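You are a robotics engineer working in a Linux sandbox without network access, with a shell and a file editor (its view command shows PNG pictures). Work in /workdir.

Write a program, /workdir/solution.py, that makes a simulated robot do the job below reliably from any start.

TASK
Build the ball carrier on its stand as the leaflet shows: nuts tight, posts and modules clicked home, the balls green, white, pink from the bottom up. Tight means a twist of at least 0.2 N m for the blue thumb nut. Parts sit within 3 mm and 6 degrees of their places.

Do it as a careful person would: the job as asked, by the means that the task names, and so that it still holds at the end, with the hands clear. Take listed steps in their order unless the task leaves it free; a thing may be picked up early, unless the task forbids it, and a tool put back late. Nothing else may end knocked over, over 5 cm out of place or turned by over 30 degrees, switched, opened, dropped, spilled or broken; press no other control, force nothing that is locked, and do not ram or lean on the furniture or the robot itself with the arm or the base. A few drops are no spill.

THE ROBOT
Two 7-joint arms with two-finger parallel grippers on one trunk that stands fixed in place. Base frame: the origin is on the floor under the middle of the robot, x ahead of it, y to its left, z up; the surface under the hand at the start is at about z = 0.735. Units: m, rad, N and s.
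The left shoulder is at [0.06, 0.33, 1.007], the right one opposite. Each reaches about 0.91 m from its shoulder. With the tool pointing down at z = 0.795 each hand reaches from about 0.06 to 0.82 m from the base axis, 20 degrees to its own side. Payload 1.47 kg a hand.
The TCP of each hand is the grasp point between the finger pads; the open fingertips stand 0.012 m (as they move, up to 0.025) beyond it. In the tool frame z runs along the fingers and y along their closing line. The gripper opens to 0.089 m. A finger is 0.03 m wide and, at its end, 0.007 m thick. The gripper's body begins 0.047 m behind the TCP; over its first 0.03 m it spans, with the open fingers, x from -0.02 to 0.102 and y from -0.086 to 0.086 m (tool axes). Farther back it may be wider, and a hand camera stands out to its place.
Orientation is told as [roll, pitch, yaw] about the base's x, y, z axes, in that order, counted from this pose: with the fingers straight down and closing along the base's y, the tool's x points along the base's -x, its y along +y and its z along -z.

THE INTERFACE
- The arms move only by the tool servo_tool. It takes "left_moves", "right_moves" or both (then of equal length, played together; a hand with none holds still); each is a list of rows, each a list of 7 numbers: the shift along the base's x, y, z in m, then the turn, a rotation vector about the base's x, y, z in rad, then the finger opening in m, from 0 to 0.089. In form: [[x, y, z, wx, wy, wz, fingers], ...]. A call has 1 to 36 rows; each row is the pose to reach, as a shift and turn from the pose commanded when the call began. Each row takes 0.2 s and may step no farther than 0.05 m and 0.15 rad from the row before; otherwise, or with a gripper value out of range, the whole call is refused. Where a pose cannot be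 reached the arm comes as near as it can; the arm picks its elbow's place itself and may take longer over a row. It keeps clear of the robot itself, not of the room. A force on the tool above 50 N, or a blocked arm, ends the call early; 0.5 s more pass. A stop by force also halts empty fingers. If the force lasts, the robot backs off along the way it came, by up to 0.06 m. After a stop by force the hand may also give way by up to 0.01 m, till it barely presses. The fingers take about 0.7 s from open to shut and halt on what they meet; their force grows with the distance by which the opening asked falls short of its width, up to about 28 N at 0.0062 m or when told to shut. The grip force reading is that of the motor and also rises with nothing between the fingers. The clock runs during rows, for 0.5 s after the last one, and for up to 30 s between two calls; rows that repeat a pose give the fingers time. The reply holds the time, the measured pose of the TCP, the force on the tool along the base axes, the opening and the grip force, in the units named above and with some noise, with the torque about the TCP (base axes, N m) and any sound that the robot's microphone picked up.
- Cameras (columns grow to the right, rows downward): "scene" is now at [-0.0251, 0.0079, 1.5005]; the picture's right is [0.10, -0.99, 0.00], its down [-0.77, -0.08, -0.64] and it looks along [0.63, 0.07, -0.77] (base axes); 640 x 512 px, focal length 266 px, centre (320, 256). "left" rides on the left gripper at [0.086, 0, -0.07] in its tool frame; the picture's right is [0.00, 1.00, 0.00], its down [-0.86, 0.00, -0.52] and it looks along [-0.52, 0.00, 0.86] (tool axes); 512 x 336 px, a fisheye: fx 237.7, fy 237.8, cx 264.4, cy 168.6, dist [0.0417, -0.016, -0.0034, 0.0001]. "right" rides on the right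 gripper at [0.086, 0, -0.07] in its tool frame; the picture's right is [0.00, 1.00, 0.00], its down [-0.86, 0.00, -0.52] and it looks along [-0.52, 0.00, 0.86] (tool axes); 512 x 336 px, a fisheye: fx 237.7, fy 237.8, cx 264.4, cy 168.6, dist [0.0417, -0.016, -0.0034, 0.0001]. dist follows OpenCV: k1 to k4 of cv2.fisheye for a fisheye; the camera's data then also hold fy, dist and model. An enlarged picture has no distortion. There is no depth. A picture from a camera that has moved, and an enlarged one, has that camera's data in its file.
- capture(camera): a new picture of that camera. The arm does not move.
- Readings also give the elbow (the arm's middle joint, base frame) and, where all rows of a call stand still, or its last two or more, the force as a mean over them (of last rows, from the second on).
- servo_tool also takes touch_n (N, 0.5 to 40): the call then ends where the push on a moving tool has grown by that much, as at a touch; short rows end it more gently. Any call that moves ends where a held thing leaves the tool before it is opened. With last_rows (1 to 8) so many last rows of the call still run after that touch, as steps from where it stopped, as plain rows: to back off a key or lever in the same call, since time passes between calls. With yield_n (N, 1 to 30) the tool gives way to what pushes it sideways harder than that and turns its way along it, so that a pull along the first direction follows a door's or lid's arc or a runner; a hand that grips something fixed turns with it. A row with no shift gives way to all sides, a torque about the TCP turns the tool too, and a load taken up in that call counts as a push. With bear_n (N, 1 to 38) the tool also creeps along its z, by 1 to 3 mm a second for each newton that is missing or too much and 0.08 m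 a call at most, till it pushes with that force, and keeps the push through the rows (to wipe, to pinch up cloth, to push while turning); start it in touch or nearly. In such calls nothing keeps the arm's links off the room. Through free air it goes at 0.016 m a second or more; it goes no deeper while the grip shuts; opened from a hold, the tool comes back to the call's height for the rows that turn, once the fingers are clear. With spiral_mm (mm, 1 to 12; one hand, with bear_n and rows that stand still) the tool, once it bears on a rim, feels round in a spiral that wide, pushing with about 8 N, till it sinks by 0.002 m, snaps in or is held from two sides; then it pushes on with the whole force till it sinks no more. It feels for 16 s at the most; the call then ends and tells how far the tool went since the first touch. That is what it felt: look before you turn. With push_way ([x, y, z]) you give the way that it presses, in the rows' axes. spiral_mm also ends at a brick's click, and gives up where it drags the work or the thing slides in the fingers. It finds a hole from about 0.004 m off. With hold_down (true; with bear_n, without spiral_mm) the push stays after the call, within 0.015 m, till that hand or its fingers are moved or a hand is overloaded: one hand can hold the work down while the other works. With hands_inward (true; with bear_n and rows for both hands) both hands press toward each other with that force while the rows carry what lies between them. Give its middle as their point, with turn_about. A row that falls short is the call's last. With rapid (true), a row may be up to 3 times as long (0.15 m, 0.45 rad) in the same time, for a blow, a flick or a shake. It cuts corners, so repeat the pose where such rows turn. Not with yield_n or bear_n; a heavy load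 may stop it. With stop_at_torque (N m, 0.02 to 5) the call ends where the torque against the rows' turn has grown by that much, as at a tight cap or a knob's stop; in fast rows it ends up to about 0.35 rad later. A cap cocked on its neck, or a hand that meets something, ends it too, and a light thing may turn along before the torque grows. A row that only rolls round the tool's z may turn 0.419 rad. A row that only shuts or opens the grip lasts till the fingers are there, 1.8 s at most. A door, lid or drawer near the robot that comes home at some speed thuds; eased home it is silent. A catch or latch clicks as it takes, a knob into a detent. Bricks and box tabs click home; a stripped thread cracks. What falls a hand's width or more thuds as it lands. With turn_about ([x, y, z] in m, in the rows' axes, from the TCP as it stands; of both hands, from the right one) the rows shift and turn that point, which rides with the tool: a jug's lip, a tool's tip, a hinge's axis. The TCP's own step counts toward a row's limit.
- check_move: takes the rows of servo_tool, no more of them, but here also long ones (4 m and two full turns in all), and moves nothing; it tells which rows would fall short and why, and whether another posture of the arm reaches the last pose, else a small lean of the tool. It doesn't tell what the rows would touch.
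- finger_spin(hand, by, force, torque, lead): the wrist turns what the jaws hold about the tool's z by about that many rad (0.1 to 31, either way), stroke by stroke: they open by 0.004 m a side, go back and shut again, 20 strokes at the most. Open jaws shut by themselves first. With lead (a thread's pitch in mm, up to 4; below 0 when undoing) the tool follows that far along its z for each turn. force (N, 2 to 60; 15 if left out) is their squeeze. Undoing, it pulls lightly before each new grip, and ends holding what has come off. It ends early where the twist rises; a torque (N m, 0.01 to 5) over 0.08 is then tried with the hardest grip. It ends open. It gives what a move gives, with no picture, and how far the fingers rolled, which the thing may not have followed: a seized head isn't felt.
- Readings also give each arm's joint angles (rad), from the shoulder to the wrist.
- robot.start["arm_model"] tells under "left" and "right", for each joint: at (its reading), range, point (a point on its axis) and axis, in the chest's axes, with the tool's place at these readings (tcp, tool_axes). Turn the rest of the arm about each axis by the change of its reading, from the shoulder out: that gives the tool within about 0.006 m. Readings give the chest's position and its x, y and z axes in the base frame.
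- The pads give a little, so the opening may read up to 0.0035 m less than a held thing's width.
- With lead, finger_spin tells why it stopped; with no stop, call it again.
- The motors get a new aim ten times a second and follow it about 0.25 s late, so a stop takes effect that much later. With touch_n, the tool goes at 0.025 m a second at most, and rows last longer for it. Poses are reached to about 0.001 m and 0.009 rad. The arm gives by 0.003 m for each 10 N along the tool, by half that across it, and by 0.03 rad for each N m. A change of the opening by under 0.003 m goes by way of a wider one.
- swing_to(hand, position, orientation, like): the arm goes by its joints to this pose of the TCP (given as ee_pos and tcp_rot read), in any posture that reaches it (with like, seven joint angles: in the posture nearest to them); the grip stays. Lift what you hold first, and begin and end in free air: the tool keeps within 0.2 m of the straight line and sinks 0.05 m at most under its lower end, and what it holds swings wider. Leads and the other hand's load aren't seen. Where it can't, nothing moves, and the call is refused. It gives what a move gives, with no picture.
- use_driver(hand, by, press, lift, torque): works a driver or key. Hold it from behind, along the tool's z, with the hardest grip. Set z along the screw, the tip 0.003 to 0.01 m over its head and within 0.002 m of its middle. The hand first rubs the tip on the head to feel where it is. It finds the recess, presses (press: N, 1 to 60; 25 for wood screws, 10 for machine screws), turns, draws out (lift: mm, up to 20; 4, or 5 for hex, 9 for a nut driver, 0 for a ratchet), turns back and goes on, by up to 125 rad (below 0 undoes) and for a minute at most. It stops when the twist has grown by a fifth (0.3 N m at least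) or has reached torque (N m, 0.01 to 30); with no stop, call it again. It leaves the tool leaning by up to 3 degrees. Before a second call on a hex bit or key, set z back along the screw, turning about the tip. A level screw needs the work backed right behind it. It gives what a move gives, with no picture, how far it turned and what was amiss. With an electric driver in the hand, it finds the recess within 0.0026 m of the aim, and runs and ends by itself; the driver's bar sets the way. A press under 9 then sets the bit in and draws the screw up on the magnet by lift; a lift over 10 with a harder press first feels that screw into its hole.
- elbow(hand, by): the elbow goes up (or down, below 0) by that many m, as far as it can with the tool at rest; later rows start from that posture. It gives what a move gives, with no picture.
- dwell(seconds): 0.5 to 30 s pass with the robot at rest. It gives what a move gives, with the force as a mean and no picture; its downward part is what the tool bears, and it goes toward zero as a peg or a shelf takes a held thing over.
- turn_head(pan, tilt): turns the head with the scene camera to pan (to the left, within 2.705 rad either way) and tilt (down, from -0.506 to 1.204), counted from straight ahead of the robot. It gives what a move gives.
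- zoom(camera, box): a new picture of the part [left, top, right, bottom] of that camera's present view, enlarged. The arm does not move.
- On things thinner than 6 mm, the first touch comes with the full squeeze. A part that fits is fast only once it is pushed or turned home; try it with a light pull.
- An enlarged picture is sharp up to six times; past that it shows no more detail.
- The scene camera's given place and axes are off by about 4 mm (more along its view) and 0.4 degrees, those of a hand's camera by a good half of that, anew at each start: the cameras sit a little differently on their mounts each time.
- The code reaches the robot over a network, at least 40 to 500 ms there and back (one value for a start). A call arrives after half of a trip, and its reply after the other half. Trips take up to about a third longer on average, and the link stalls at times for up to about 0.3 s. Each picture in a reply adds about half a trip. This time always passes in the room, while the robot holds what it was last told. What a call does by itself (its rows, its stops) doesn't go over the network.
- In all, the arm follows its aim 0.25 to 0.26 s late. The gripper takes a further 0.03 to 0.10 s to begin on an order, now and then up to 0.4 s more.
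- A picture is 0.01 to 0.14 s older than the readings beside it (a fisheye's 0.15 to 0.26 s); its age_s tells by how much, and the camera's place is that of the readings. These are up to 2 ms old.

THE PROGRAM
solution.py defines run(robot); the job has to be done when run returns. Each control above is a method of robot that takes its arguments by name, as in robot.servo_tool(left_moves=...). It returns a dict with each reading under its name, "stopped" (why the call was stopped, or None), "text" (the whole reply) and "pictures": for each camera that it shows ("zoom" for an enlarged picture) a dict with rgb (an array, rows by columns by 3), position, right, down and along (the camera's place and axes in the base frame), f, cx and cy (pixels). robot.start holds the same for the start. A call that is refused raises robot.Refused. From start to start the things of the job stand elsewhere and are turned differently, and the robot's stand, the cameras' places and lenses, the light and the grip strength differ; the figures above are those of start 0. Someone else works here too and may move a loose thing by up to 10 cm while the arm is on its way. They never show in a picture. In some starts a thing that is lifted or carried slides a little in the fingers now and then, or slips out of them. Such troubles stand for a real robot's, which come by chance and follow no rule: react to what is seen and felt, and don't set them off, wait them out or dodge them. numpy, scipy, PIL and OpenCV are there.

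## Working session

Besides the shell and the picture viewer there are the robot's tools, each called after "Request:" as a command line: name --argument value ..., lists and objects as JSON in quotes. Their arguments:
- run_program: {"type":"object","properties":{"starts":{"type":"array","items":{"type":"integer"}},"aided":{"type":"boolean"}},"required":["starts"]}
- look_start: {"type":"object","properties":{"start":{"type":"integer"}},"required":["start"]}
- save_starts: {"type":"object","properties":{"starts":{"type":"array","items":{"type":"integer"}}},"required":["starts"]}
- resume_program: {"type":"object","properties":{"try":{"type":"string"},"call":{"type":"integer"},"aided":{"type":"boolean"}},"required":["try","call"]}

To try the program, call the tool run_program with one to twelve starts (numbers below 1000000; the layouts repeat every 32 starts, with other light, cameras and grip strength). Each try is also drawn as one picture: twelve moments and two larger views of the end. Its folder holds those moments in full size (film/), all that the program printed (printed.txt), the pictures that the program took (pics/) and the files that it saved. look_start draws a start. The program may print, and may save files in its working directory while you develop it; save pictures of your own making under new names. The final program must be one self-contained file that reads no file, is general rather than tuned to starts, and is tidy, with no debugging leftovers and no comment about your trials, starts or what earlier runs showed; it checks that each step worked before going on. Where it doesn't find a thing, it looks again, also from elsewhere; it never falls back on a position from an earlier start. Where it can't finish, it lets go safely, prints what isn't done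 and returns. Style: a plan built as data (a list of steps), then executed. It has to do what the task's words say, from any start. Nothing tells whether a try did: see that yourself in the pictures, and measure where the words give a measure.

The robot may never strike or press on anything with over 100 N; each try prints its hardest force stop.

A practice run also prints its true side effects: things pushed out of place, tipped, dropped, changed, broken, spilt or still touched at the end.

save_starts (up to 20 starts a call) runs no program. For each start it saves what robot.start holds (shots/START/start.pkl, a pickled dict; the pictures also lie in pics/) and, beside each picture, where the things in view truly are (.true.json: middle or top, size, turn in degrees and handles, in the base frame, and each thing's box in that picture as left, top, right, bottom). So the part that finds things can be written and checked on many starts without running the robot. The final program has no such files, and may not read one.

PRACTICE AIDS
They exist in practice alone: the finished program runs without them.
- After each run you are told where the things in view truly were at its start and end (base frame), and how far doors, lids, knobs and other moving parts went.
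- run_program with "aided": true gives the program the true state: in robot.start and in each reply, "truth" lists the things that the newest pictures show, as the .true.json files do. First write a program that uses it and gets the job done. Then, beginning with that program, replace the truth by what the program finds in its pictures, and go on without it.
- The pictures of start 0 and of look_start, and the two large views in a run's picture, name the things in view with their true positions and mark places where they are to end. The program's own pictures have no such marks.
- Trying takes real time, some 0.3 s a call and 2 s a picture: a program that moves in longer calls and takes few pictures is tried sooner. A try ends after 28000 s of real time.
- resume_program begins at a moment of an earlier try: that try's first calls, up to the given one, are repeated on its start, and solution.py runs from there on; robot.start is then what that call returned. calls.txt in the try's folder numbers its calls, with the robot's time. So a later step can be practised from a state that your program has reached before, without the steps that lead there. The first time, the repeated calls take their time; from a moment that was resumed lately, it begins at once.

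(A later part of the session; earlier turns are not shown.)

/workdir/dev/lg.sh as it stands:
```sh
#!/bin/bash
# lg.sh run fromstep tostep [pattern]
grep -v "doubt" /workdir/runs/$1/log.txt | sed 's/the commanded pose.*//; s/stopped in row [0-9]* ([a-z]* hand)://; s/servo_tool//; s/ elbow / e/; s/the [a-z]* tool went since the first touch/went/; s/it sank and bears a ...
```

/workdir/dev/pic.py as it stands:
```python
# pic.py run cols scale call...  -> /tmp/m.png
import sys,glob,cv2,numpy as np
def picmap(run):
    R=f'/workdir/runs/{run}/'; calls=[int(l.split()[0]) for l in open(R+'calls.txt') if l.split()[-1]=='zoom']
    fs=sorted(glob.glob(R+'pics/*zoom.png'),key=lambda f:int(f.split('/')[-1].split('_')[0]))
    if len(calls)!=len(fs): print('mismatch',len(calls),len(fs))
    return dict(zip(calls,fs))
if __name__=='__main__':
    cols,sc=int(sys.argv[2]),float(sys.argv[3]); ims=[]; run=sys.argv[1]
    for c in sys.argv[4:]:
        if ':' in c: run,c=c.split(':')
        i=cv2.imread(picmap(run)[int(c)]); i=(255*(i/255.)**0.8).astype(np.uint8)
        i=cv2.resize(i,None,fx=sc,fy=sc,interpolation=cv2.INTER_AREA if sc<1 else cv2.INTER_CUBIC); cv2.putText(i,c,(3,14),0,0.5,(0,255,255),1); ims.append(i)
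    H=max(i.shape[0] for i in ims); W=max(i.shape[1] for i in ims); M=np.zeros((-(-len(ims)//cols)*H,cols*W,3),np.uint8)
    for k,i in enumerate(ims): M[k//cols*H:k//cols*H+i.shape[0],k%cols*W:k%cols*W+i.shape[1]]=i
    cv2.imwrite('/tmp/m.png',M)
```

```bash
cd /workdir && for s in 0 5 9 11; do dev/lg.sh 017_start$s 14 20 'verify' | cut -c1-100 | sed "s/^/$s: /"; done; for s in 0 1 2 5 9 11 13 17; do dev/lg.sh 017_start$s 0 4 'verify|pressed' | awk '{$1="";$2="";print}' | cut -c1-90| sed "s/^/$s: /"; done;  python dev/pic.py 017_start11 3 0.7 569 590 610 629 648 668
```

```text
0: 497 t1352 verify 0.78 [622.3 129.0 127.1 y-90.3 t-0.4,0.2] [622.2 128.7 126.0 y-89.9]
0: 524 t1405 verify 0.73 [622.5 129.2 208.6 y-90.3 t-0.7,0.2] [622.2 129.0 208.0 y-90.0]
0: 543 t1447 verify 0.95 [624.3 130.1 56.0 y-90.1 t0.1,0.1] [624.0 130.4 56.0 y-90.1]
0: 563 t1494 verify 0.56 [621.2 127.1 108.7 y-89.9 t0.8,-0.4] [622.3 129.0 108.0 y-89.9]
5: 481 t1160 verify 0.79 [523.4 29.8 126.9 y-90.3 t-0.3,0.1] [523.4 29.4 126.0 y-90.2]
5: 536 t1258 verify 0.83 [524.2 30.8 210.8 y-90.3 t0.1,-0.0] [523.4 29.6 207.8 y-90.2]
5: 556 t1303 verify 1.00 [524.1 30.3 55.9 y-90.3 t-0.2,0.3] [523.4 29.9 56.0 y-90.3]
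5: 576 t1348 verify 0.00 [524.0 30.0 107.4 y-90.4] [524.0 30.0 107.4 y-90.4]
9: 500 t1420 verify 0.72 [573.7 131.2 126.5 y-89.0 t-0.6,0.1] [573.3 130.7 126.0 y-89.1]
9: 520 t1468 verify 0.77 [573.9 130.6 208.5 y-89.3 t-0.5,0.2] [573.4 130.9 208.2 y-89.0]
9: 540 t1519 verify 0.55 [575.6 132.2 55.5 y-89.0 t-0.7,0.8] [573.6 130.4 56.0 y-89.0]
9: 559 t1569 verify 0.44 [570.0 129.8 108.9 y-89.1 t0.1,-0.6] [571.4 129.9 108.6 y-89.1]
11: 569 t1301 verify 0.78 [622.0 80.9 127.5 y-89.2 t-0.4,-4.0] [622.4 81.1 126.0 y-89.0]
11: 590 t1345 verify 0.82 [622.4 81.5 208.6 y-89.3 t-0.5,0.2] [622.4 81.0 208.0 y-89.1]
11: 610 t1388 verify 0.92 [625.6 79.0 56.1 y-89.2 t0.0,1.4] [622.2 79.1 56.0 y-89.2]
11: 629 t1426 verify 0.52 [619.9 79.6 108.4 y-89.2 t0.0,-0.7] [621.5 79.7 108.0 y-89.2]
11: 648 t1465 verify 0.21 [622.8 81.0 159.7 y-89.2 t-0.6,0.5] [621.6 79.5 160.0 y-89.2]
11: 668 t1500 verify 0.90 [622.1 81.2 218.4 y-88.9 t-0.1,1.7] [621.9 81.1 218.0 y-89.1]
0:   pressed -0.41 [622.8 108.4 21.5 y-90.6 t0.6,-0.0] (-5.30 -1.00 6.70)
0:   verify 0.57 [622.5 108.5 22.3 y-91.1 t-0.0,0.1] [622.9 108.1 22.0 y-90.4]
0:   verify 0.78 [624.0 218.9 10.7 y-90.7 t-0.1,0.0] [624.2 218.6 10.5 y-90.9]
0:   verify 0.82 [620.9 -1.2 10.5 y-90.6 t0.1,0.1] [620.6 -1.0 10.5 y-90.9]
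0:   verify 0.94 [623.0 108.4 46.2 y-90.9 t0.0,-0.1] [622.4 108.7 46.0 y-91.0]
1:   pressed -1.28 [621.1 210.0 20.7 y-89.9 t0.5,0.0] (-0.20 0.70 1.30)
1:   verify 0.65 [621.2 209.7 22.6 y-89.7 t-0.2,0.2] [621.6 209.3 22.0 y-90.3]
1:   verify 0.72 [620.5 320.0 11.0 y-90.1 t-0.2,0.1] [620.6 319.6 10.5 y-89.6]
1:   verify 0.85 [621.2 100.3 10.3 y-90.3 t-0.0,0.4] [622.6 100.3 10.5 y-89.7]
1:   verify 0.97 [621.0 210.8 45.9 y-90.8 t-0.2,0.1] [621.0 209.8 46.0 y-90.6]
2:   verify 0.77 [573.0 109.5 23.0 y-90.4 t-0.1,0.1] [572.4 108.9 22.0 y-90.6]
2:   verify 0.79 [573.1 219.6 10.8 y-90.5 t-0.0,0.0] [572.4 219.5 10.5 y-90.5]
2:   verify 0.83 [570.9 -0.6 11.2 y-90.4 t0.2,0.1] [570.8 -0.1 10.5 y-90.5]
2:   verify 0.97 [573.6 109.2 46.2 y-90.4 t0.0,0.1] [573.3 109.0 46.0 y-90.6]
5:   verify 0.64 [522.5 9.8 22.1 y-90.1 t-0.1,-0.1] [522.3 9.4 22.0 y-90.4]
5:   verify 0.80 [522.3 119.8 10.9 y-90.3 t0.1,-0.1] [522.8 120.0 10.5 y-90.1]
5:   verify 0.74 [522.0 -99.6 10.7 y-90.2 t-0.0,-0.1] [521.4 -99.6 10.5 y-90.3]
5:   pressed 0.02 [522.6 10.4 46.0 y-91.3 t-0.3,0.5] (-2.50 -0.40 8.20)
5:   verify 0.95 [522.6 10.6 46.2 y-91.0 t0.1,-0.1] [521.9 10.3 46.0 y-90.3]
9:   pressed -0.03 [573.4 111.2 22.0 y-89.7 t0.0,0.3] (-7.90 -4.60 7.20)
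9:   verify 0.52 [573.8 111.2 22.0 y-89.8 t-0.2,0.3] [573.7 110.5 22.0 y-90.5]
9:   verify 0.78 [574.2 221.6 10.7 y-89.9 t-0.3,0.3] [573.4 221.0 10.5 y-89.7]
9:   verify 0.71 [574.0 1.8 10.7 y-89.6 t-0.1,0.3] [574.1 1.6 10.5 y-89.9]
9:   verify 0.95 [574.3 110.6 46.1 y-89.8 t-0.3,-0.1] [573.5 111.4 46.0 y-89.8]
11:   pressed 0.36 [622.2 60.1 22.3 y-90.2 t0.1,-0.0] (-0.20 0.10 0.10)
11:   verify 0.65 [622.4 60.2 22.5 y-90.0 t-0.2,0.3] [623.1 60.2 22.0 y-90.4]
11:   verify 0.69 [622.3 170.8 11.0 y-90.0 t-0.3,-0.0] [622.5 170.2 10.5 y-90.0]
11:   verify 0.82 [623.0 -49.2 11.2 y-90.0 t-0.0,0.2] [622.3 -49.3 10.5 y-90.2]
11:   verify 0.96 [621.8 58.9 46.2 y-89.8 t-0.3,-0.2] [622.5 58.9 46.0 y-89.9]
13:   verify 0.69 [571.9 159.5 22.3 y-90.6 t0.1,0.0] [572.0 159.3 22.0 y-90.7]
13:   verify 0.81 [573.5 269.9 10.8 y-90.7 t-0.3,-0.1] [572.6 269.2 10.5 y-90.4]
13:   verify 0.79 [571.5 49.7 11.0 y-90.6 t0.3,-0.1] [569.8 50.5 10.5 y-90.9]
13:   verify 0.95 [572.5 160.0 45.9 y-90.8 t0.1,-0.1] [571.4 159.8 46.0 y-90.8]
17:   pressed 0.33 [571.7 110.0 22.3 y-90.2 t-0.0,-0.1] (0.00 -0.20 0.60)
17:   verify 0.73 [572.1 109.8 22.5 y-90.0 t-0.2,-0.2] [572.0 109.5 22.0 y-90.4]
17:   verify 0.75 [572.4 219.5 11.0 y-90.0 t0.1,-0.1] [572.3 219.6 10.5 y-90.0]
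17:   verify 0.75 [572.2 0.4 11.0 y-90.0 t-0.1,-0.0] [572.0 0.3 10.5 y-90.4]
17:   pressed 0.09 [572.3 109.2 46.1 y-89.0 t-0.3,0.6] (-2.90 0.10 7.50)
17:   verify 0.93 [572.4 110.0 45.9 y-88.9 t-0.0,-0.3] [572.3 109.9 46.0 y-90.1]
```

View /tmp/m.png

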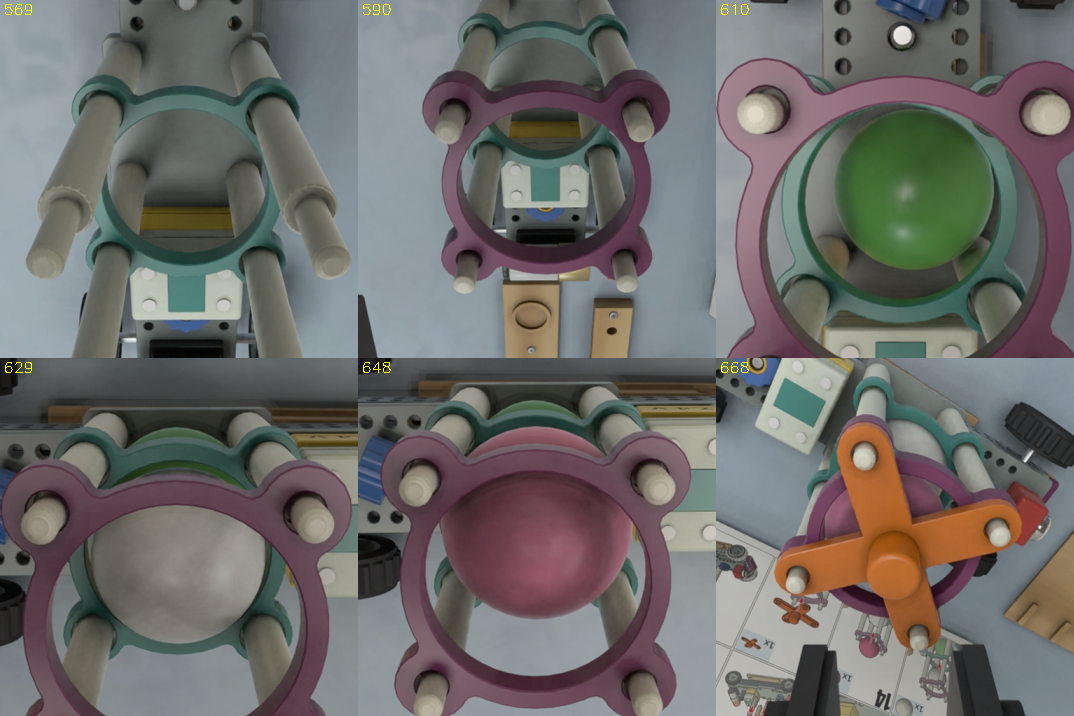

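```bash
cd /workdir && wc -l src/*.py && cat src/10_geometry.py src/20_parts.py
```

```text
  228 src/10_geometry.py
  120 src/20_parts.py
  246 src/30_vision.py
   74 src/35_search.py
  222 src/40_arm.py
  244 src/50_world.py
   45 src/60_plan.py
  227 src/70_eyes.py
  247 src/80_handling.py
  124 src/85_choosing.py
   44 src/90_build.py
 1821 total
import re
from dataclasses import dataclass, replace
from functools import cached_property, lru_cache
from itertools import islice, product

import cv2
import numpy as np
from scipy.spatial import cKDTree
from scipy.spatial.transform import Rotation

MM = 0.001
TABLE_Z = 0.735
UP = np.array([0.0, 0.0, 1.0])


# ---------------------------------------------------------------- geometry

def pose(position=(0, 0, 0), yaw=0.0, rotation=None):
    """A 4x4 pose from a position and either a yaw or a rotation matrix."""
    result = np.eye(4)
    result[:3, :3] = turn(UP * yaw) if rotation is None else rotation
    result[:3, 3] = position
    return result


def turn(rotation_vector):
    return Rotation.from_rotvec(rotation_vector).as_matrix()


def turn_between(start, end):
    """The rotation vector (base axes) that takes one pose's axes to another's."""
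    return Rotation.from_matrix(end[:3, :3] @ start[:3, :3].T).as_rotvec()


def moved(start, shift=(0, 0, 0), rotation_vector=(0, 0, 0)):
    """A pose shifted, and turned about its own origin, in base axes."""
    return pose(start[:3, 3] + shift, rotation=turn(rotation_vector) @ start[:3, :3])


def apply(frame, points):
    return np.asarray(points) @ frame[:3, :3].T + frame[:3, 3]


def inverse(frame):
    return pose(-frame[:3, :3].T @ frame[:3, 3], rotation=frame[:3, :3].T)


def squared(frame):
    """A pose freed of rounding errors."""
    return pose(frame[:3, 3], rotation=Rotation.from_matrix(frame[:3, :3]).as_matrix())


def yaw_of(frame):
    return np.arctan2(frame[1, 0], frame[0, 0])


def length(vectors):
    return np.linalg.norm(vectors, axis=-1)


def unit(vectors):
    return vectors / np.maximum(length(vectors), 1e-12)[..., None]


def dot(a, b):
    return np.sum(a * b, axis=-1)


def wrap(angle, period=2 * np.pi):
    return (angle + period / 2) % period - period / 2


# ------------------------------------------------------------------ shapes

AXES = {"z": np.eye(3), "y": turn([-np.pi / 2, 0, 0]), "x": turn([0, np.pi / 2, 0])}


@dataclass
class Solid:
    """A block with rounded corners and rims. Rods, rings and balls are special cases.

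    One without thickness is a mark: a patch of colour on a face. One without a
    colour hides things and is in the way, but its outline is not looked for.
    """
    colour: str
    frame: np.ndarray
    half: np.ndarray
    corner: float = 0.0
    rim: float = 0.0
    bore: float = 0.0


def block(colour, centre, size, corner=0.0, rim=0.0, degrees=(0, 0, 0)):
    """A block, turned by a rotation vector in degrees; all other measures are in mm."""
    return Solid(colour, pose(np.multiply(centre, MM), rotation=turn(np.radians(degrees))),
                 np.multiply(size, MM / 2), corner * MM, rim * MM)


def rod(colour, centre, diameter, height, axis="z", rim=0.0, bore=0.0):
    """A cylinder or ring; all measures are in mm."""
    return Solid(colour, pose(np.multiply(centre, MM), rotation=AXES[axis]),
                 np.multiply([diameter, diameter, height], MM / 2),
                 diameter * MM / 2, rim * MM, bore * MM / 2)


def contour(half_x, half_y, corner, pitch):
    """Points and outward normals round a rounded rectangle."""
    points, normals = [], []
    inner = np.array([half_x - corner, half_y - corner, 0.0])
    for quarter in range(4):
        out, ahead = turn(UP * quarter * np.pi / 2).T[:2]
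        side = abs(inner @ ahead)
        for t in spread(2 * side, pitch):
            points.append(out * (abs(inner @ out) + corner) + ahead * side * t)
            normals.append(out)
        for t in spread(corner * np.pi / 2, pitch, 3 * (corner > 2 * MM)):
            normal = turn(UP * (t + 1) * np.pi / 4) @ out
            points.append(inner * np.sign(np.round(out + ahead)) + normal * corner)
            normals.append(normal)
    return np.reshape(points, (-1, 3)), np.reshape(normals, (-1, 3))


def spread(span, pitch, least=0):
    """Evenly spaced values in (-1, 1), one for each pitch of the span."""
    count = max(least, int(span / pitch + 0.47))
    return (2 * np.arange(count) + 1) / max(count, 1) - 1


def solid_edges(solid, pitch):
    """Samples on a solid's edges: core point, tangent, both faces' normals, rounding."""
    a, b, h = solid.half
    rims = [(*contour(a, b, solid.corner, pitch), solid.rim)]
    if solid.bore:
        points, normals = contour(solid.bore, solid.bore, solid.bore, pitch)
        rims.append((points, -normals, 0.0))
    edges = []
    for points, normals, rounding in rims:
        for side in (1, -1) if h else (1,):
            for point, normal in zip(points, normals):
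                core = point - rounding * normal + UP * side * (h - rounding)
                edges.append((core, np.cross(UP, normal), UP * side, normal, rounding))
    for sx, sy in ((1, 1), (1, -1), (-1, 1), (-1, -1)):
        for t in spread(2 * (h - solid.rim), pitch):
            core = [sx * (a - solid.corner), sy * (b - solid.corner), t * (h - solid.rim)]
            edges.append((core, UP, [sx, 0, 0], [0, sy, 0], solid.corner))
    axes = solid.frame[:3, :3]
    return [(apply(solid.frame, core), axes @ tangent, axes @ first, axes @ second,
             rounding, solid.colour, h == 0) for core, tangent, first, second, rounding in edges]


def solid_skin(solid, pitch):
    """Points all over a solid's outside."""
    lines = [np.linspace(-half, half, int(2 * half / pitch) + 2) for half in solid.half]
    points = np.stack(np.meshgrid(*lines), -1).reshape(-1, 3)
    points = points[np.any(np.abs(points) >= solid.half, 1)]
    for rounding, axes in ((solid.corner, [1, 1, 0]), (solid.rim, [1, 1, 1])):
        core = np.where(axes, np.clip(points, rounding - solid.half, solid.half - rounding), points)
        points = core + unit(points - core) * np.minimum(length(points - core), rounding)[:, None]
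    return apply(solid.frame, points[length(points[:, :2]) >= solid.bore])


class Shape:
    """A rigid thing made of solids: gives distances to it, and samples of its edges and skin."""

    def __init__(self, solids, pitch=2.5):
        self.pitch = pitch * MM
        self.solids = [s for s in solids if s.half[2] > 0]
        self.frames = np.array([inverse(s.frame) for s in self.solids])
        self.halves = np.array([s.half for s in self.solids])
        self.corners, self.rims, self.bores = np.array(
            [(s.corner, s.rim, s.bore) for s in self.solids]).T
        self.solid_colours = np.array([s.colour for s in self.solids])
        boxes = np.array([apply(s.frame, list(product((-1, 1), repeat=3)) * s.half) for s in self.solids])
        self.lows, self.highs, self.hull = boxes.min(1), boxes.max(1), boxes.reshape(-1, 3)
        self.low, self.high = self.hull.min(0), self.hull.max(0)
        self.middle = (self.low + self.high) / 2
        self.radius = length(self.hull - self.middle).max()
        edges = [e for s in solids if s.colour for e in solid_edges(s, self.pitch)]
        self.edges = [np.array(column) for column in zip(*edges)]

    @cached_property
    def skin(self):
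        return np.vstack([solid_skin(solid, max(self.pitch, 4 * MM)) for solid in self.solids])

    def distances(self, points):
        """Signed distance from each point (shape frame) to each solid."""
        local = np.tensordot(points, self.frames[:, :3, :3], (-1, -1)) + self.frames[:, :3, 3]
        x = np.abs(local[..., 0]) - self.halves[:, 0] + self.corners
        y = np.abs(local[..., 1]) - self.halves[:, 1] + self.corners
        flat = quadrant_distance(x, y) - self.corners
        if self.bores.any():
            inside = self.bores - np.hypot(local[..., 0], local[..., 1])
            flat = np.where(self.bores > 0, np.maximum(flat, inside), flat)
        z = np.abs(local[..., 2]) - self.halves[:, 2]
        return quadrant_distance(flat + self.rims, z + self.rims) - self.rims

    def gap(self, frame, points, enough):
        """The distance to the nearest of the points, told only up to what is enough."""
        local = apply(inverse(frame), points)
        near = local[within(local, self.low - enough, self.high + enough)]
        near = near[within(near[:, None], self.lows - enough, self.highs + enough).any(1)]
        return self.distances(near).min(initial=enough)

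    def struck(self, frame, starts, directions):
        """For each ray the index of the solid that it meets first, or -1."""
        starts = apply(inverse(frame), starts)
        directions = directions @ frame[:3, :3]
        nearest = dot(self.middle - starts, directions)
        miss = length(starts + nearest[:, None] * directions - self.middle)
        along = np.maximum(nearest - self.radius, 0.0)
        result = np.full(len(starts), -1)
        live = np.flatnonzero((miss < self.radius) & (nearest > -self.radius))
        while len(live):
            gaps = self.distances(starts[live] + along[live, None] * directions[live])
            gap = gaps.min(1)
            result[live[gap < 0]] = gaps.argmin(1)[gap < 0]
            along[live] += np.maximum(gap, 2 * MM)
            live = live[(gap >= 0) & (along[live] < nearest[live] + self.radius)]
        return result


def within(points, low, high):
    inside = (points > low) & (points < high)
    return inside[..., 0] & inside[..., 1] & inside[..., 2]


def quadrant_distance(x, y):
    return np.hypot(np.maximum(x, 0), np.maximum(y, 0)) + np.minimum(np.maximum(x, y), 0)
# ------------------------------------------------------------------- parts
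# Measures are in mm. Each frame has its origin under the part's middle; on the
# carrier, x runs from the bumper to the tail.

BOTH = (-1, 1)
SQUARE = [(a * 26, b * 26) for a in BOTH for b in BOTH]      # the rack's posts
RACK_X = -20
STUDS_X = (-70, 70)
AXLES_X = (-110, 110)
HOLDER_X = (-69, -23, 23, 69)


def ring_frame(colour, hole):
    return Shape([rod(colour, (0, 0, 5), 64.4, 10, bore=55)]
                 + [rod(colour, (x, y, 5), 18.5, 10, bore=hole) for x, y in SQUARE])


def ball(colour):
    return Shape([rod(colour, (0, 0, 26), 52, 52, rim=26)])


def post(x=0, z=0):
    return [rod("", (x, 0, z - 4.5), 8, 10), rod("cream", (x, 0, z + 35), 15.2, 70),
            rod("cream", (x, 0, z + 111), 11.8, 82), rod("cream", (x, 0, z + 163.5), 7.1, 23, rim=1.5)]


SHAPES = {
    "chassis": Shape(
        [block("purple", (-136, 0, 11), (12, 54, 17), 2, 2), block("dark", (0, 0, 2), (164, 38, 4)),
         rod("not dark", (30.5, 0, 4), 13, 0)]
        + [block("dark", (0, side * 23, 12), (260, 8, 24)) for side in BOTH]
        + [rod("dark", (x, 0, 11), 14, 22) for x in STUDS_X]
        + [rod("not dark", (x, 0, 33.8), 7.8, 23.6, rim=0.8) for x in STUDS_X], 3.5),
    "wheelset": Shape(
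        [rod("cream", (0, 0, 27.5), 14, 34, "y"), rod("", (0, 0, 27.5), 6, 116, "y")]
        + [rod("dark", (0, side * 48, 27.5), diameter, width, "y")
           for side in BOTH for diameter, width in ((55.6, 12), (51, 18.4))], 3),
    "deck": Shape(
        [block("grey", (0, 0, 5), (260, 54, 10), 4), block("grey", (RACK_X, 0, 5), (70, 70, 10), 4)]
        + [rod("dark", (x, side * 20, 10), 5.5, 0)
           for x in (-100, -90, -80, -70, -60, 60, 70, 80, 90) for side in BOTH]
        + [rod("dark", (RACK_X + x, y, 10), 9, 0) for x, y in SQUARE]
        + [rod("dark", (x, 0, 10), 9.3, 0) for x in STUDS_X]
        + [rod("dark", (x, side * y, 12.1), 6, 8.2, rim=1.5)
           for x, y in ((-116, 8), (38, 16), (110, 12)) for side in BOTH], 3.5),
    "nut": Shape([rod("blue", (0, 0, 8.8), 26, 10, rim=0.3), rod("", (0, 0, 2), 15, 4),
                  rod("brass", (0, 0, 14), 12.1, 0)], 1.2),
    "headlamp": Shape([block("red", (0, 0, 15), (21, 29.1, 30), 2, 2),
                       rod("not red", (-15, 0, 18), 19, 8, "x")], 1.6),
    "motor": Shape(
        [rod("white", (0, -7.3, 22.2), 23.8, 31.4, "y"), rod("brass", (0, 18.2, 22.2), 24.6, 19.6, "y"),
         rod("orange", (0, 47.3, 22.2), 23, 13.6, "y", rim=0.5), rod("", (0, 34, 22.2), 4, 14, "y"),
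         rod("dark", (0, -25.3, 22.2), 20, 4.6, "y"), block("dark", (0, 0, 3.8), (23, 39, 7.6), 1, 1),
         block("", (0, 0, 10), (17, 35, 7))], 2),
    "battery": Shape([block("yellow", (0, 0, 12), (34, 52, 24), 1.5, 1.5)]
                     + [rod("yellow", (0, side * 12, 25), 6, 10, rim=2) for side in BOTH], 2),
    "receiver": Shape([block("pale", (0, 0, 11), (34, 48, 22), 1.5, 1.5),
                       block("teal", (0, 0, 22), (24, 16, 0))], 2),
    "post": Shape(post(), 2),
    "teal frame": ring_frame("teal", 13.4),
    "purple frame": ring_frame("purple", 8.2),
    "green ball": ball("green"),
    "white ball": ball("white"),
    "pink ball": ball("pink"),
    "cross": Shape([rod("orange", (0, 0, 12), 17.7, 24, rim=2)]
                   + [rod("orange", (x, y, 3), 17.6, 6, bore=8.3) for x, y in SQUARE]
                   + [block("orange", (0, 0, 3), (65, 17.6, 6), degrees=UP * side * 45) for side in BOTH]),
    "stand": Shape([block("wood", (0, 0, 2), (151, 64.4, 4)), block("wood", (0, 0, 11), (110, 57.6, 22)),
                    rod("not wood", (-30, 0, 26.4), 6.6, 8.8, rim=1),
                    rod("not wood", (30, 0, 26.4), 13.2, 8.8, rim=1)]
                   + [rod("not wood", (a * 67, b * 20.2, 5), 7.1, 0) for a in BOTH for b in BOTH], 3),
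    "post holder": Shape([block("wood", (0, 0, 7.5), (189.6, 32.3, 15))], 3),
    "ball tray": Shape([block("wood", (0, 0, 2), (230, 46, 4))]
                       + [rod("wood", (x, 0, 6), 34, 4, bore=27) for x in (-82, 0, 82)], 4),
    "wheel tray": Shape([block("wood", (0, 0, 2), (159.7, 123.7, 4))]
                        + [block("wood", (x, side * 50, 6), (5, 22, 4))
                           for x in (-63, -25, 25, 63) for side in BOTH], 4),
    "gear": Shape([rod("purple", (0, 0, 5), 62, 10), rod("purple", (0, 0, 13), 22, 26)], 3),
    "leaflet": Shape([block("white", (76, 0, 131), (2, 420, 300), degrees=(0, 30, 0)),
                      block("", (112, 0, 60), (80, 410, 120))], 8),
}

SHAPES["full post holder"] = Shape(
    SHAPES["post holder"].solids + [solid for x in HOLDER_X for solid in post(x, 15)], 4)
LOOKS = {"post holder": "full post holder"}      # things that are best known by what they hold

# How often a thing looks the same in a full turn; 0 for one that is round.
FOLDS = {"chassis": 1, "deck": 1, "headlamp": 1, "motor": 1, "stand": 1, "leaflet": 1,
         "wheelset": 2, "battery": 2, "receiver": 2, "post holder": 2, "full post holder": 2,
         "ball tray": 2, "wheel tray": 2, "teal frame": 4, "purple frame": 4, "cross": 4}


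@dataclass(frozen=True)
class Grip:
    """Where the jaws take a part; measures are in mm in its frame, angles in degrees."""
    middle: tuple           # of the contact
    width: float
    depth: float            # of the fingertips beyond the middle
    floor: float            # no corner of a finger goes lower
    yaws: tuple             # of the tool; at 0 the jaws close along y
    rolls: tuple = (0,)     # about an axis round which the part is the same


ALONG_Y, ALONG_X, ANY_WAY = (0, 180), (90, 270), tuple(range(0, 360, 15))
GRIPS = {
    "chassis": [Grip((x, 0, 14), 54, depth, 3, ALONG_Y) for depth in (10, 3) for x in (-5, -25, 15)],
    "wheelset": [Grip((0, 0, 27.5), 14, 5.5, 14, ALONG_X, (0, -15, 15, -30, 30, -45, 45))],
    "deck": [Grip((x, 0, 6.5), width, 5, 1.3, ALONG_Y) for x, width in ((-1, 70), (-22, 70), (35, 54))],
    "nut": [Grip((0, 0, 9), 26, 6, 2.5, ANY_WAY)],
    "headlamp": [Grip((0, 0, 18), 29.1, 12, 4, ALONG_Y), Grip((-4.2, 0, 18), 29.5, 10, 4, ALONG_X)],
    "motor": [Grip((0, 3, 22), 24, 10, 10, ALONG_X)]
    + [Grip((0, y, 22), 24, 4.5, 12, ALONG_X, (0, -14, 14, -28, 28)) for y in (3, -14, 20, 38)]
    + [Grip((0, 13.2, 22), 81.7, 7, 5, ALONG_Y)],
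    "battery": [Grip((0, 0, 14), 52, 10, 3, ALONG_Y), Grip((0, 0, 14), 34, 10, 3, ALONG_X)],
    "receiver": [Grip((0, 0, 13), 48, 9, 3, ALONG_Y), Grip((0, 0, 13), 34, 9, 3, ALONG_X)],
    "post": [Grip((0, 0, 130), 11.8, 20, 0, ANY_WAY)],
    "cross": [Grip((0, 0, 16), 17.7, 8, 7.5, ANY_WAY)],
    **{f"{colour} frame": [Grip((0, 0, 6.5), 64.4, 5, 1.3, ALONG_Y + ALONG_X)] for colour in ("teal", "purple")},
    **{f"{colour} ball": [Grip((0, 0, 26), 52, 8, 12, ANY_WAY)] for colour in ("green", "white", "pink")},
}
```

```bash
cd /workdir && cat src/30_vision.py src/35_search.py
```

```text
# ------------------------------------------------------------------ vision

# Warmth (log red/blue) and greenness of each colour, counted from the bench top's own,
# and the range of its brightness as a multiple of the bench top's.
COLOURS = {
    "yellow": (1.30, 0.42, 0.3, 9), "orange": (1.35, 0.02, 0.3, 9), "red": (1.10, -0.40, 0.2, 9),
    "purple": (0.30, -0.43, 0.1, 0.85), "pink": (0.41, -0.31, 0.55, 9),
    "green": (0.25, 0.44, 0.2, 9), "teal": (-0.28, 0.28, 0.15, 9), "blue": (-0.60, -0.03, 0.15, 9),
    "wood": (0.70, 0.06, 0.3, 9), "brass": (0.62, 0.13, 0.3, 9), "cream": (0.26, 0.025, 0.55, 9),
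    "white": (0.18, 0.0, 0.6, 9), "pale": (0.19, 0.06, 0.5, 9), "grey": (0.12, 0.05, 0.5, 9),
}
GREEN_WEIGHT = 1.5


class View:
    """A picture, with its camera's pose (right, down, along) corrected for the mount's error."""

    def __init__(self, picture, mount=None, bench=None):
        self.picture = picture
        axes = np.column_stack([picture["right"], picture["down"], picture["along"]])
        self.given = squared(pose(picture["position"], rotation=axes))
        self.remount(np.eye(4) if mount is None else mount)
        self.rgb = cv2.GaussianBlur(picture["rgb"].astype(np.float32), (0, 0), 0.7) + 8
        self.bench = self.bench_colour() if bench is None else bench
        self.fields = {}
        self.jaws = []

    def remount(self, mount):
        self.frame = self.given @ mount
        self.eye = self.frame[:3, 3]

    def bench_colour(self):
        """The colour of the bench top, which is the bluish part of a wide picture."""
        pixels = self.rgb[::4, ::4].reshape(-1, 3)
        pixels = pixels[pixels.mean(1) > 0.55 * np.percentile(pixels.mean(1), 80)]
        blueness = pixels[:, 2] / pixels[:, 0]
        low, high = np.percentile(blueness, [72, 92])
        return np.median(pixels[(blueness >= low) & (blueness <= high)], axis=0)

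    def project(self, points):
        """Pixel coordinates of points in the base frame."""
        picture = self.picture
        local = (points - self.eye) @ self.frame[:3, :3]
        scale = 1 / np.maximum(local[..., 2], 1e-6)
        if picture.get("model") == "fisheye":
            off = np.maximum(length(local[..., :2]), 1e-9)
            angle = np.arctan2(off, local[..., 2])
            scale = angle * np.polyval([*picture["dist"][::-1], 1], angle ** 2) / off
        focal = [picture["f"], picture.get("fy", picture["f"])]
        return local[..., :2] * scale[..., None] * focal + [picture["cx"], picture["cy"]]

    def shows(self, points, border=2):
        pixels = self.project(points)
        size = np.array(self.rgb.shape[1::-1])
        return np.all((pixels > border) & (pixels < size - border), axis=-1)

    def covered(self, points, others):
        """Which of the points, all at one height, fall on other things that are not far below them."""
        mask = np.zeros(self.rgb.shape[:2], np.uint8)
        for shape, frame in others:
            for solid in shape.solids:
                skin = apply(frame, solid_skin(solid, max(solid.half) / 3))
                if not solid.bore and skin[:, 2].max() > points[..., 2].min() - 0.012 and self.shows(skin).any():
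                    cv2.fillConvexPoly(mask, cv2.convexHull(self.project(skin).astype(np.int32)), 1)
        return cv2.remap(mask, self.project(points).astype(np.float32), None, cv2.INTER_NEAREST) > 0

    @cached_property
    def bench_top(self):
        """A mask of the bench top, with all that lies on it."""
        _, labels, stats, _ = cv2.connectedComponentsWithStats((self.field("bench", 3) > 0.7).astype(np.uint8))
        large = 1 + np.flatnonzero(stats[1:, cv2.CC_STAT_AREA] > 0.01 * labels.size)
        mask = np.zeros(labels.shape, np.uint8)
        if len(large):
            cv2.fillConvexPoly(mask, cv2.convexHull(cv2.findNonZero(np.isin(labels, large).astype(np.uint8))), 1)
        return cv2.dilate(mask, np.ones((9, 9)))

    def over_bench(self, points):
        return cv2.remap(self.bench_top, self.project(points).astype(np.float32), None, cv2.INTER_NEAREST) > 0

    def pixel_size(self, point):
        return length(point - self.eye) / self.picture["f"]

    def field(self, colour, blur=0):
        """How much each pixel looks like the colour, from 0 to 1."""
        if (colour, blur) not in self.fields:
            self.fields[colour, blur] = (cv2.GaussianBlur(self.field(colour), (0, 0), blur) if blur
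                                         else likeness(self.rgb / self.bench, colour))
        return self.fields[colour, blur]

    def sample(self, colours, points, blur=0):
        """The fields' values at the points, whose first axis goes with the colours."""
        pixels = (self.project(points) - 0.5).astype(np.float32).reshape(len(points), -1, 2)
        values = np.zeros(pixels.shape[:2], np.float32)
        for colour in set(colours):
            rows = colours == colour
            values[rows] = cv2.remap(self.field(colour, blur), pixels[rows], None,
                                     cv2.INTER_LINEAR, borderMode=cv2.BORDER_REPLICATE)
        return values.reshape(points.shape[:-1])


def likeness(relative, colour):
    if colour.startswith("not "):
        return 1 - likeness(relative, colour[4:])
    bright = relative.mean(-1)
    red, green, blue = np.moveaxis(np.log(relative), -1, 0)
    warm, greenish = red - blue, GREEN_WEIGHT * (green - (red + blue) / 2)
    if colour == "bench":
        return ((np.hypot(warm, greenish) < 0.11) & (bright > 0.5)).astype(np.float32)
    if colour == "dark":
        return (np.clip((0.85 - bright) / 0.55, 0, 1)
                * np.clip((0.55 - np.hypot(warm, greenish)) / 0.2, 0, 1)).astype(np.float32)
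    a, b, darkest, brightest = COLOURS[colour]
    b *= GREEN_WEIGHT
    strength = np.hypot(a, b)
    along = (warm * a + greenish * b) / strength
    aside = (warm * b - greenish * a) / (0.3 * np.maximum(along, strength) + 0.03)
    result = np.clip(along / strength, 0, 1) * np.exp(-aside ** 4)
    result *= np.clip((1.45 * strength + 0.15 - along) / 0.1, 0, 1)
    result *= np.clip((bright - darkest) / 0.1, 0, 1) * np.clip((brightest - bright) / 0.2, 0, 1)
    return result.astype(np.float32)


def outline(view, shape, frame, others=()):
    """Points, outward normals and colours of the edges of a shape that a view should show."""
    cores, tangents, first, second, rounding, colours, marks = shape.edges
    cores = apply(frame, cores)
    tangents, first, second = (v @ frame[:3, :3].T for v in (tangents, first, second))
    rays = unit(cores - view.eye)
    normals = unit(np.cross(tangents, rays))
    normals *= np.sign(dot(normals, np.where(marks[:, None], second, first + second)))[:, None]
    normals = unit(normals - rays * (rounding / length(cores - view.eye))[:, None])
    points = cores + rounding[:, None] * normals
    keep = np.where(marks, dot(first, rays) < -0.2, dot(first, rays) * dot(second, rays) < 0)
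    keep &= view.shows(points, 5)
    points, normals, rays, colours, marks = (v[keep] for v in (points, normals, rays, colours, marks))
    beside = points + np.where(marks[:, None], -1.5 * rays, 0.8 * normals) * MM
    keep = shape.struck(frame, beside, -rays) < 0
    behind = shape.struck(frame, beside, rays)
    keep &= marks | (behind < 0) | (shape.solid_colours[behind] != colours)
    for other, other_frame in [*others, *view.jaws]:
        keep[keep] = other.struck(other_frame, (beside - 2 * MM * rays)[keep], -rays[keep]) < 0
    return points[keep], normals[keep], colours[keep]


def edge_offsets(view, points, normals, colours, reach):
    """How far along each normal the colour ends in the picture, and how clearly."""
    step = max(0.7 * view.pixel_size(points.mean(0)), 0.1 * MM)
    count = int(reach / step) + 2
    gap = max(2, int(round(0.35 * MM / step)))
    offsets = np.arange(-count - gap, count + gap + 1) * step
    values = view.sample(colours, points[:, None] + offsets[:, None] * normals[:, None])
    drops = sum(values[:, gap - k:-gap - k] - np.roll(values, -k, 1)[:, gap:-gap]
                for k in range(1, gap + 1)) / gap
    offsets = offsets[gap:-gap]
    best = np.argmax(drops * (1 - 0.4 * (offsets / offsets[-1]) ** 2), axis=1)
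    inner = np.clip(best, 1, len(offsets) - 2)
    before, peak, after = (drops[np.arange(len(points)), inner + k] for k in (-1, 0, 1))
    shift = np.clip((before - after) / np.minimum(2 * (before - 2 * peak + after), -1e-6), -1, 1)
    return offsets[inner] + shift * step, np.clip((peak - 0.06) / 0.12, 0, 1) * (best == inner)


def robust_step(jacobian, offsets, weights, scale, spread_of, away):
    """Least squares that ignores outliers, with each unknown held to its prior by spread_of."""
    prior = np.diag((0.3 * MM / np.asarray(spread_of)) ** 2)
    step = np.zeros(len(prior))
    for widen in (3, 2, 1.4, 1, 1):
        trust = weights * np.clip(1 - ((offsets - jacobian @ step) / (scale * widen)) ** 2, 0, 1) ** 2
        step = np.linalg.solve(jacobian.T @ (trust[:, None] * jacobian) + prior,
                               jacobian.T @ (trust * offsets) - prior @ away)
    return step


LYING = (1, 1, 1e-5, 1e-5, 1e-5, 1)      # how freely a fit may shift and turn a thing


def fit(views, shape, start, freedom=LYING, others=(), reaches=(3, 2, 1.2, 1.2), axes=np.eye(3)):
    """Refine a pose against the views' edges. Gives it with the share of edges that agree.

    freedom holds the spread allowed along and about the given axes.
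    """
    frame, away = start, np.zeros(6)
    for reach in reaches:
        rows, offsets, weights, tolerance = [], [], [], 0.5 * MM
        for view in views:
            points, normals, colours = outline(view, shape, frame, others)
            if len(points):
                found, clear = edge_offsets(view, points, normals, colours, reach * MM)
                rows.append(np.hstack([normals @ axes, np.cross(points - frame[:3, 3], normals) @ axes]))
                offsets.append(found)
                weights.append(clear)
                tolerance = max(tolerance, view.pixel_size(frame[:3, 3]))
        if sum(map(len, rows)) < 12:
            return start, 0.0
        rows, offsets, weights = map(np.concatenate, (rows, offsets, weights))
        step = robust_step(rows, offsets, weights, max(reach * MM / 2, tolerance), freedom, away)
        frame, away = moved(frame, axes @ step[:3], axes @ step[3:]), away + step
    return frame, float(np.mean(weights * (np.abs(offsets - rows @ step) < tolerance)))


def match(view, shape, guess, shift, yaws=(0.0,), others=(), grain=None):
    """Try a shape at shifts and yaws round a guess; gives the best pose and its score."""
    grain = grain or max(shift / 9, 1.3 * view.pixel_size(guess[:3, 3]))
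    blur = round(0.6 * grain / view.pixel_size(guess[:3, 3]) * 2) / 2
    line = np.arange(-np.ceil(shift / grain), np.ceil(shift / grain) + 1) * grain
    shifts = np.stack(np.meshgrid(line, line, [0.0]), -1).reshape(-1, 3)
    best = guess, 0.0
    for yaw in yaws:
        frame = moved(guess, rotation_vector=UP * yaw)
        points, normals, colours = outline(view, shape, frame, others)
        if len(points) < 12:
            continue
        few = slice(None, None, len(points) // 160 + 1)
        points, normals, colours = points[few, None] + shifts, normals[few, None], colours[few]
        drops = (view.sample(colours, points - grain * normals, blur)
                 - view.sample(colours, points + grain * normals, blur))
        scores = np.clip(drops, -0.2, 0.5).mean(0) * 2
        if scores.max() > best[1]:
            best = moved(frame, shifts[scores.argmax()]), float(scores.max())
    return best


def calibrate(views, shape, start, others=()):
    """The error of a camera's mount, from views of one level thing from several sides."""
    mount, frame, away = np.eye(4), start, np.zeros(9)
    spread_of = [1, 1, 1] + [5 * MM] * 3 + [0.01] * 3
    own = [fit([view], shape, match(view, shape, start, 9 * MM, np.radians([-2, 0, 2]), others)[0],
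               (1, 1, 3 * MM, 1e-5, 1e-5, 1), others)[0] for view in views]
    for stage in range(5):
        rows, offsets, weights = [], [], []
        for view, own_frame in zip(views, own):
            seen_at = own_frame if stage == 0 else frame
            points, normals, colours = outline(view, shape, seen_at, others)
            found, clear = edge_offsets(view, points, normals, colours, 1.2 * MM)
            modelled = apply(frame @ inverse(seen_at), points)
            axes = view.frame[:3, :3]
            rows.append(np.hstack([normals[:, :2], np.cross(points - frame[:3, 3], normals)[:, 2:],
                                   -normals @ axes, -np.cross(points - view.eye, normals) @ axes]))
            offsets.append(found + dot(points - modelled, normals))
            weights.append(clear)
        rows, offsets, weights = map(np.concatenate, (rows, offsets, weights))
        step = robust_step(rows, offsets, weights, (6 if stage == 0 else 0.6) * MM, spread_of, away)
        frame, away = moved(frame, [*step[:2], 0], UP * step[2]), away + step
        mount = mount @ pose(step[3:6], rotation=turn(step[6:]))
        for view in views:
            view.remount(mount)
    return mount, frame, float(np.mean(weights * (np.abs(offsets - rows @ step) < 0.5 * MM)))
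def stitched(left, right):
    """One picture from two overlapping enlargements of the same view."""
    offset = left["cx"] - right["cx"]
    height, width = left["rgb"].shape[:2]
    rgb = cv2.warpAffine(right["rgb"].astype(np.float32), np.float32([[1, 0, offset], [0, 1, 0]]),
                         (int(width + offset), height), flags=cv2.INTER_CUBIC)
    overlap = slice(int(offset) + 2, width)
    rgb *= left["rgb"][:, overlap].mean() / rgb[:, overlap].mean()
    seam = int(width + offset) // 2
    rgb[:, :seam] = left["rgb"][:, :seam]
    return dict(left, rgb=np.clip(rgb, 0, 255))


def level_grid(centre, half_spans, grain):
    xs, ys = (np.arange(-int(half / grain), int(half / grain) + 1) * grain for half in half_spans)
    return centre + np.stack(np.meshgrid(xs, ys, [0.0], indexing="ij"), -1)[:, :, 0]


def stencils(view, shape, frame, grain):
    """For each colour, where a shape shows it and where it should end, on the level of its middle."""
    patch = level_grid(apply(frame, shape.middle), [1.3 * shape.radius + 4 * grain] * 2, grain)
    rays = unit(patch - view.eye).reshape(-1, 3)
    struck = shape.struck(frame, np.broadcast_to(view.eye, rays.shape), rays).reshape(patch.shape[:2])
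    insides = {colour: (struck >= 0) & (shape.solid_colours[struck] == colour)
               for colour in set(shape.solid_colours) if colour and not colour.startswith("not ")}
    rims = {colour: (cv2.dilate(inside.astype(np.uint8), np.ones((7, 7))) > 0) & (struck < 0)
            for colour, inside in insides.items()}
    inner, outer = (max(1, sum(mask.sum() for mask in masks.values())) for masks in (insides, rims))
    return {colour: (insides[colour] / inner - 0.8 * rims[colour] / outer).astype(np.float32)
            for colour in insides}


def search(view, name, centre, half_spans, others=(), count=5, bounded=True):
    """The likeliest poses of a thing lying in an area, best first, each with a score from 0 to 1.

    A bounded search leaves out what lies beyond the bench top's edges.
    """
    shape, folds = SHAPES[name], FOLDS.get(name, 0)
    grain = float(np.clip(shape.radius / 14, 2 * MM, 8 * MM))
    centre = np.array([*centre[:2], TABLE_Z])
    grid = level_grid(centre + UP * shape.middle[2], half_spans, grain)
    open_to_view = view.shows(grid) & ~view.covered(grid, others)
    if bounded:
        open_to_view &= view.over_bench(grid - UP * shape.middle[2])
    pitch = np.pi / (8 if shape.radius < 0.06 else 20)
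    yaws = np.arange(0, 2 * np.pi / folds, pitch) if folds else [0.0]
    fields, scores = {}, []
    for yaw in yaws:
        total = 0
        for colour, stencil in stencils(view, shape, pose(centre, yaw), grain).items():
            if colour not in fields:
                fields[colour] = view.sample(np.full(len(grid), colour), grid, 1) * open_to_view
            total = total + cv2.filter2D(fields[colour], -1, stencil, borderType=cv2.BORDER_CONSTANT)
        scores.append(total)
    best_yaw, scores = np.argmax(scores, 0), np.max(scores, 0)
    peaks = np.argwhere((scores >= cv2.dilate(scores, np.ones((11, 11)))) & (scores > 0.12))
    found = []
    for cell in sorted(map(tuple, peaks), key=lambda cell: -scores[cell])[:count]:
        tries = []
        for yaw in yaws[best_yaw[cell]] + np.array([0, np.pi] if folds == 1 else [0]):
            guess = pose(grid[cell] - turn(UP * yaw) @ shape.middle, yaw)
            tries.append(locate(view, LOOKS.get(name, name), guess, 4 * grain, pitch, others))
        frame, share = max(tries, key=lambda tried: tried[1])
        found.append((frame, float(np.sqrt(share * scores[cell]))))
    return sorted(found, key=lambda one: -one[1])


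def locate(view, name, guess, shift, angle, others=(), freedom=LYING):
    """The pose of a thing that lies within that shift and angle of a guess, and how well it fits."""
    shape = SHAPES[name]
    yaws = angle * spread(1, 1, 5) if name in FOLDS else [0]
    guess = match(view, shape, guess, shift, yaws, others)[0]
    reach = max(view.pixel_size(guess[:3, 3]) / MM, 0.8)
    return fit([view], shape, guess, freedom, others, np.array([3.5, 2.2, 1.5, 1.5]) * reach)
```

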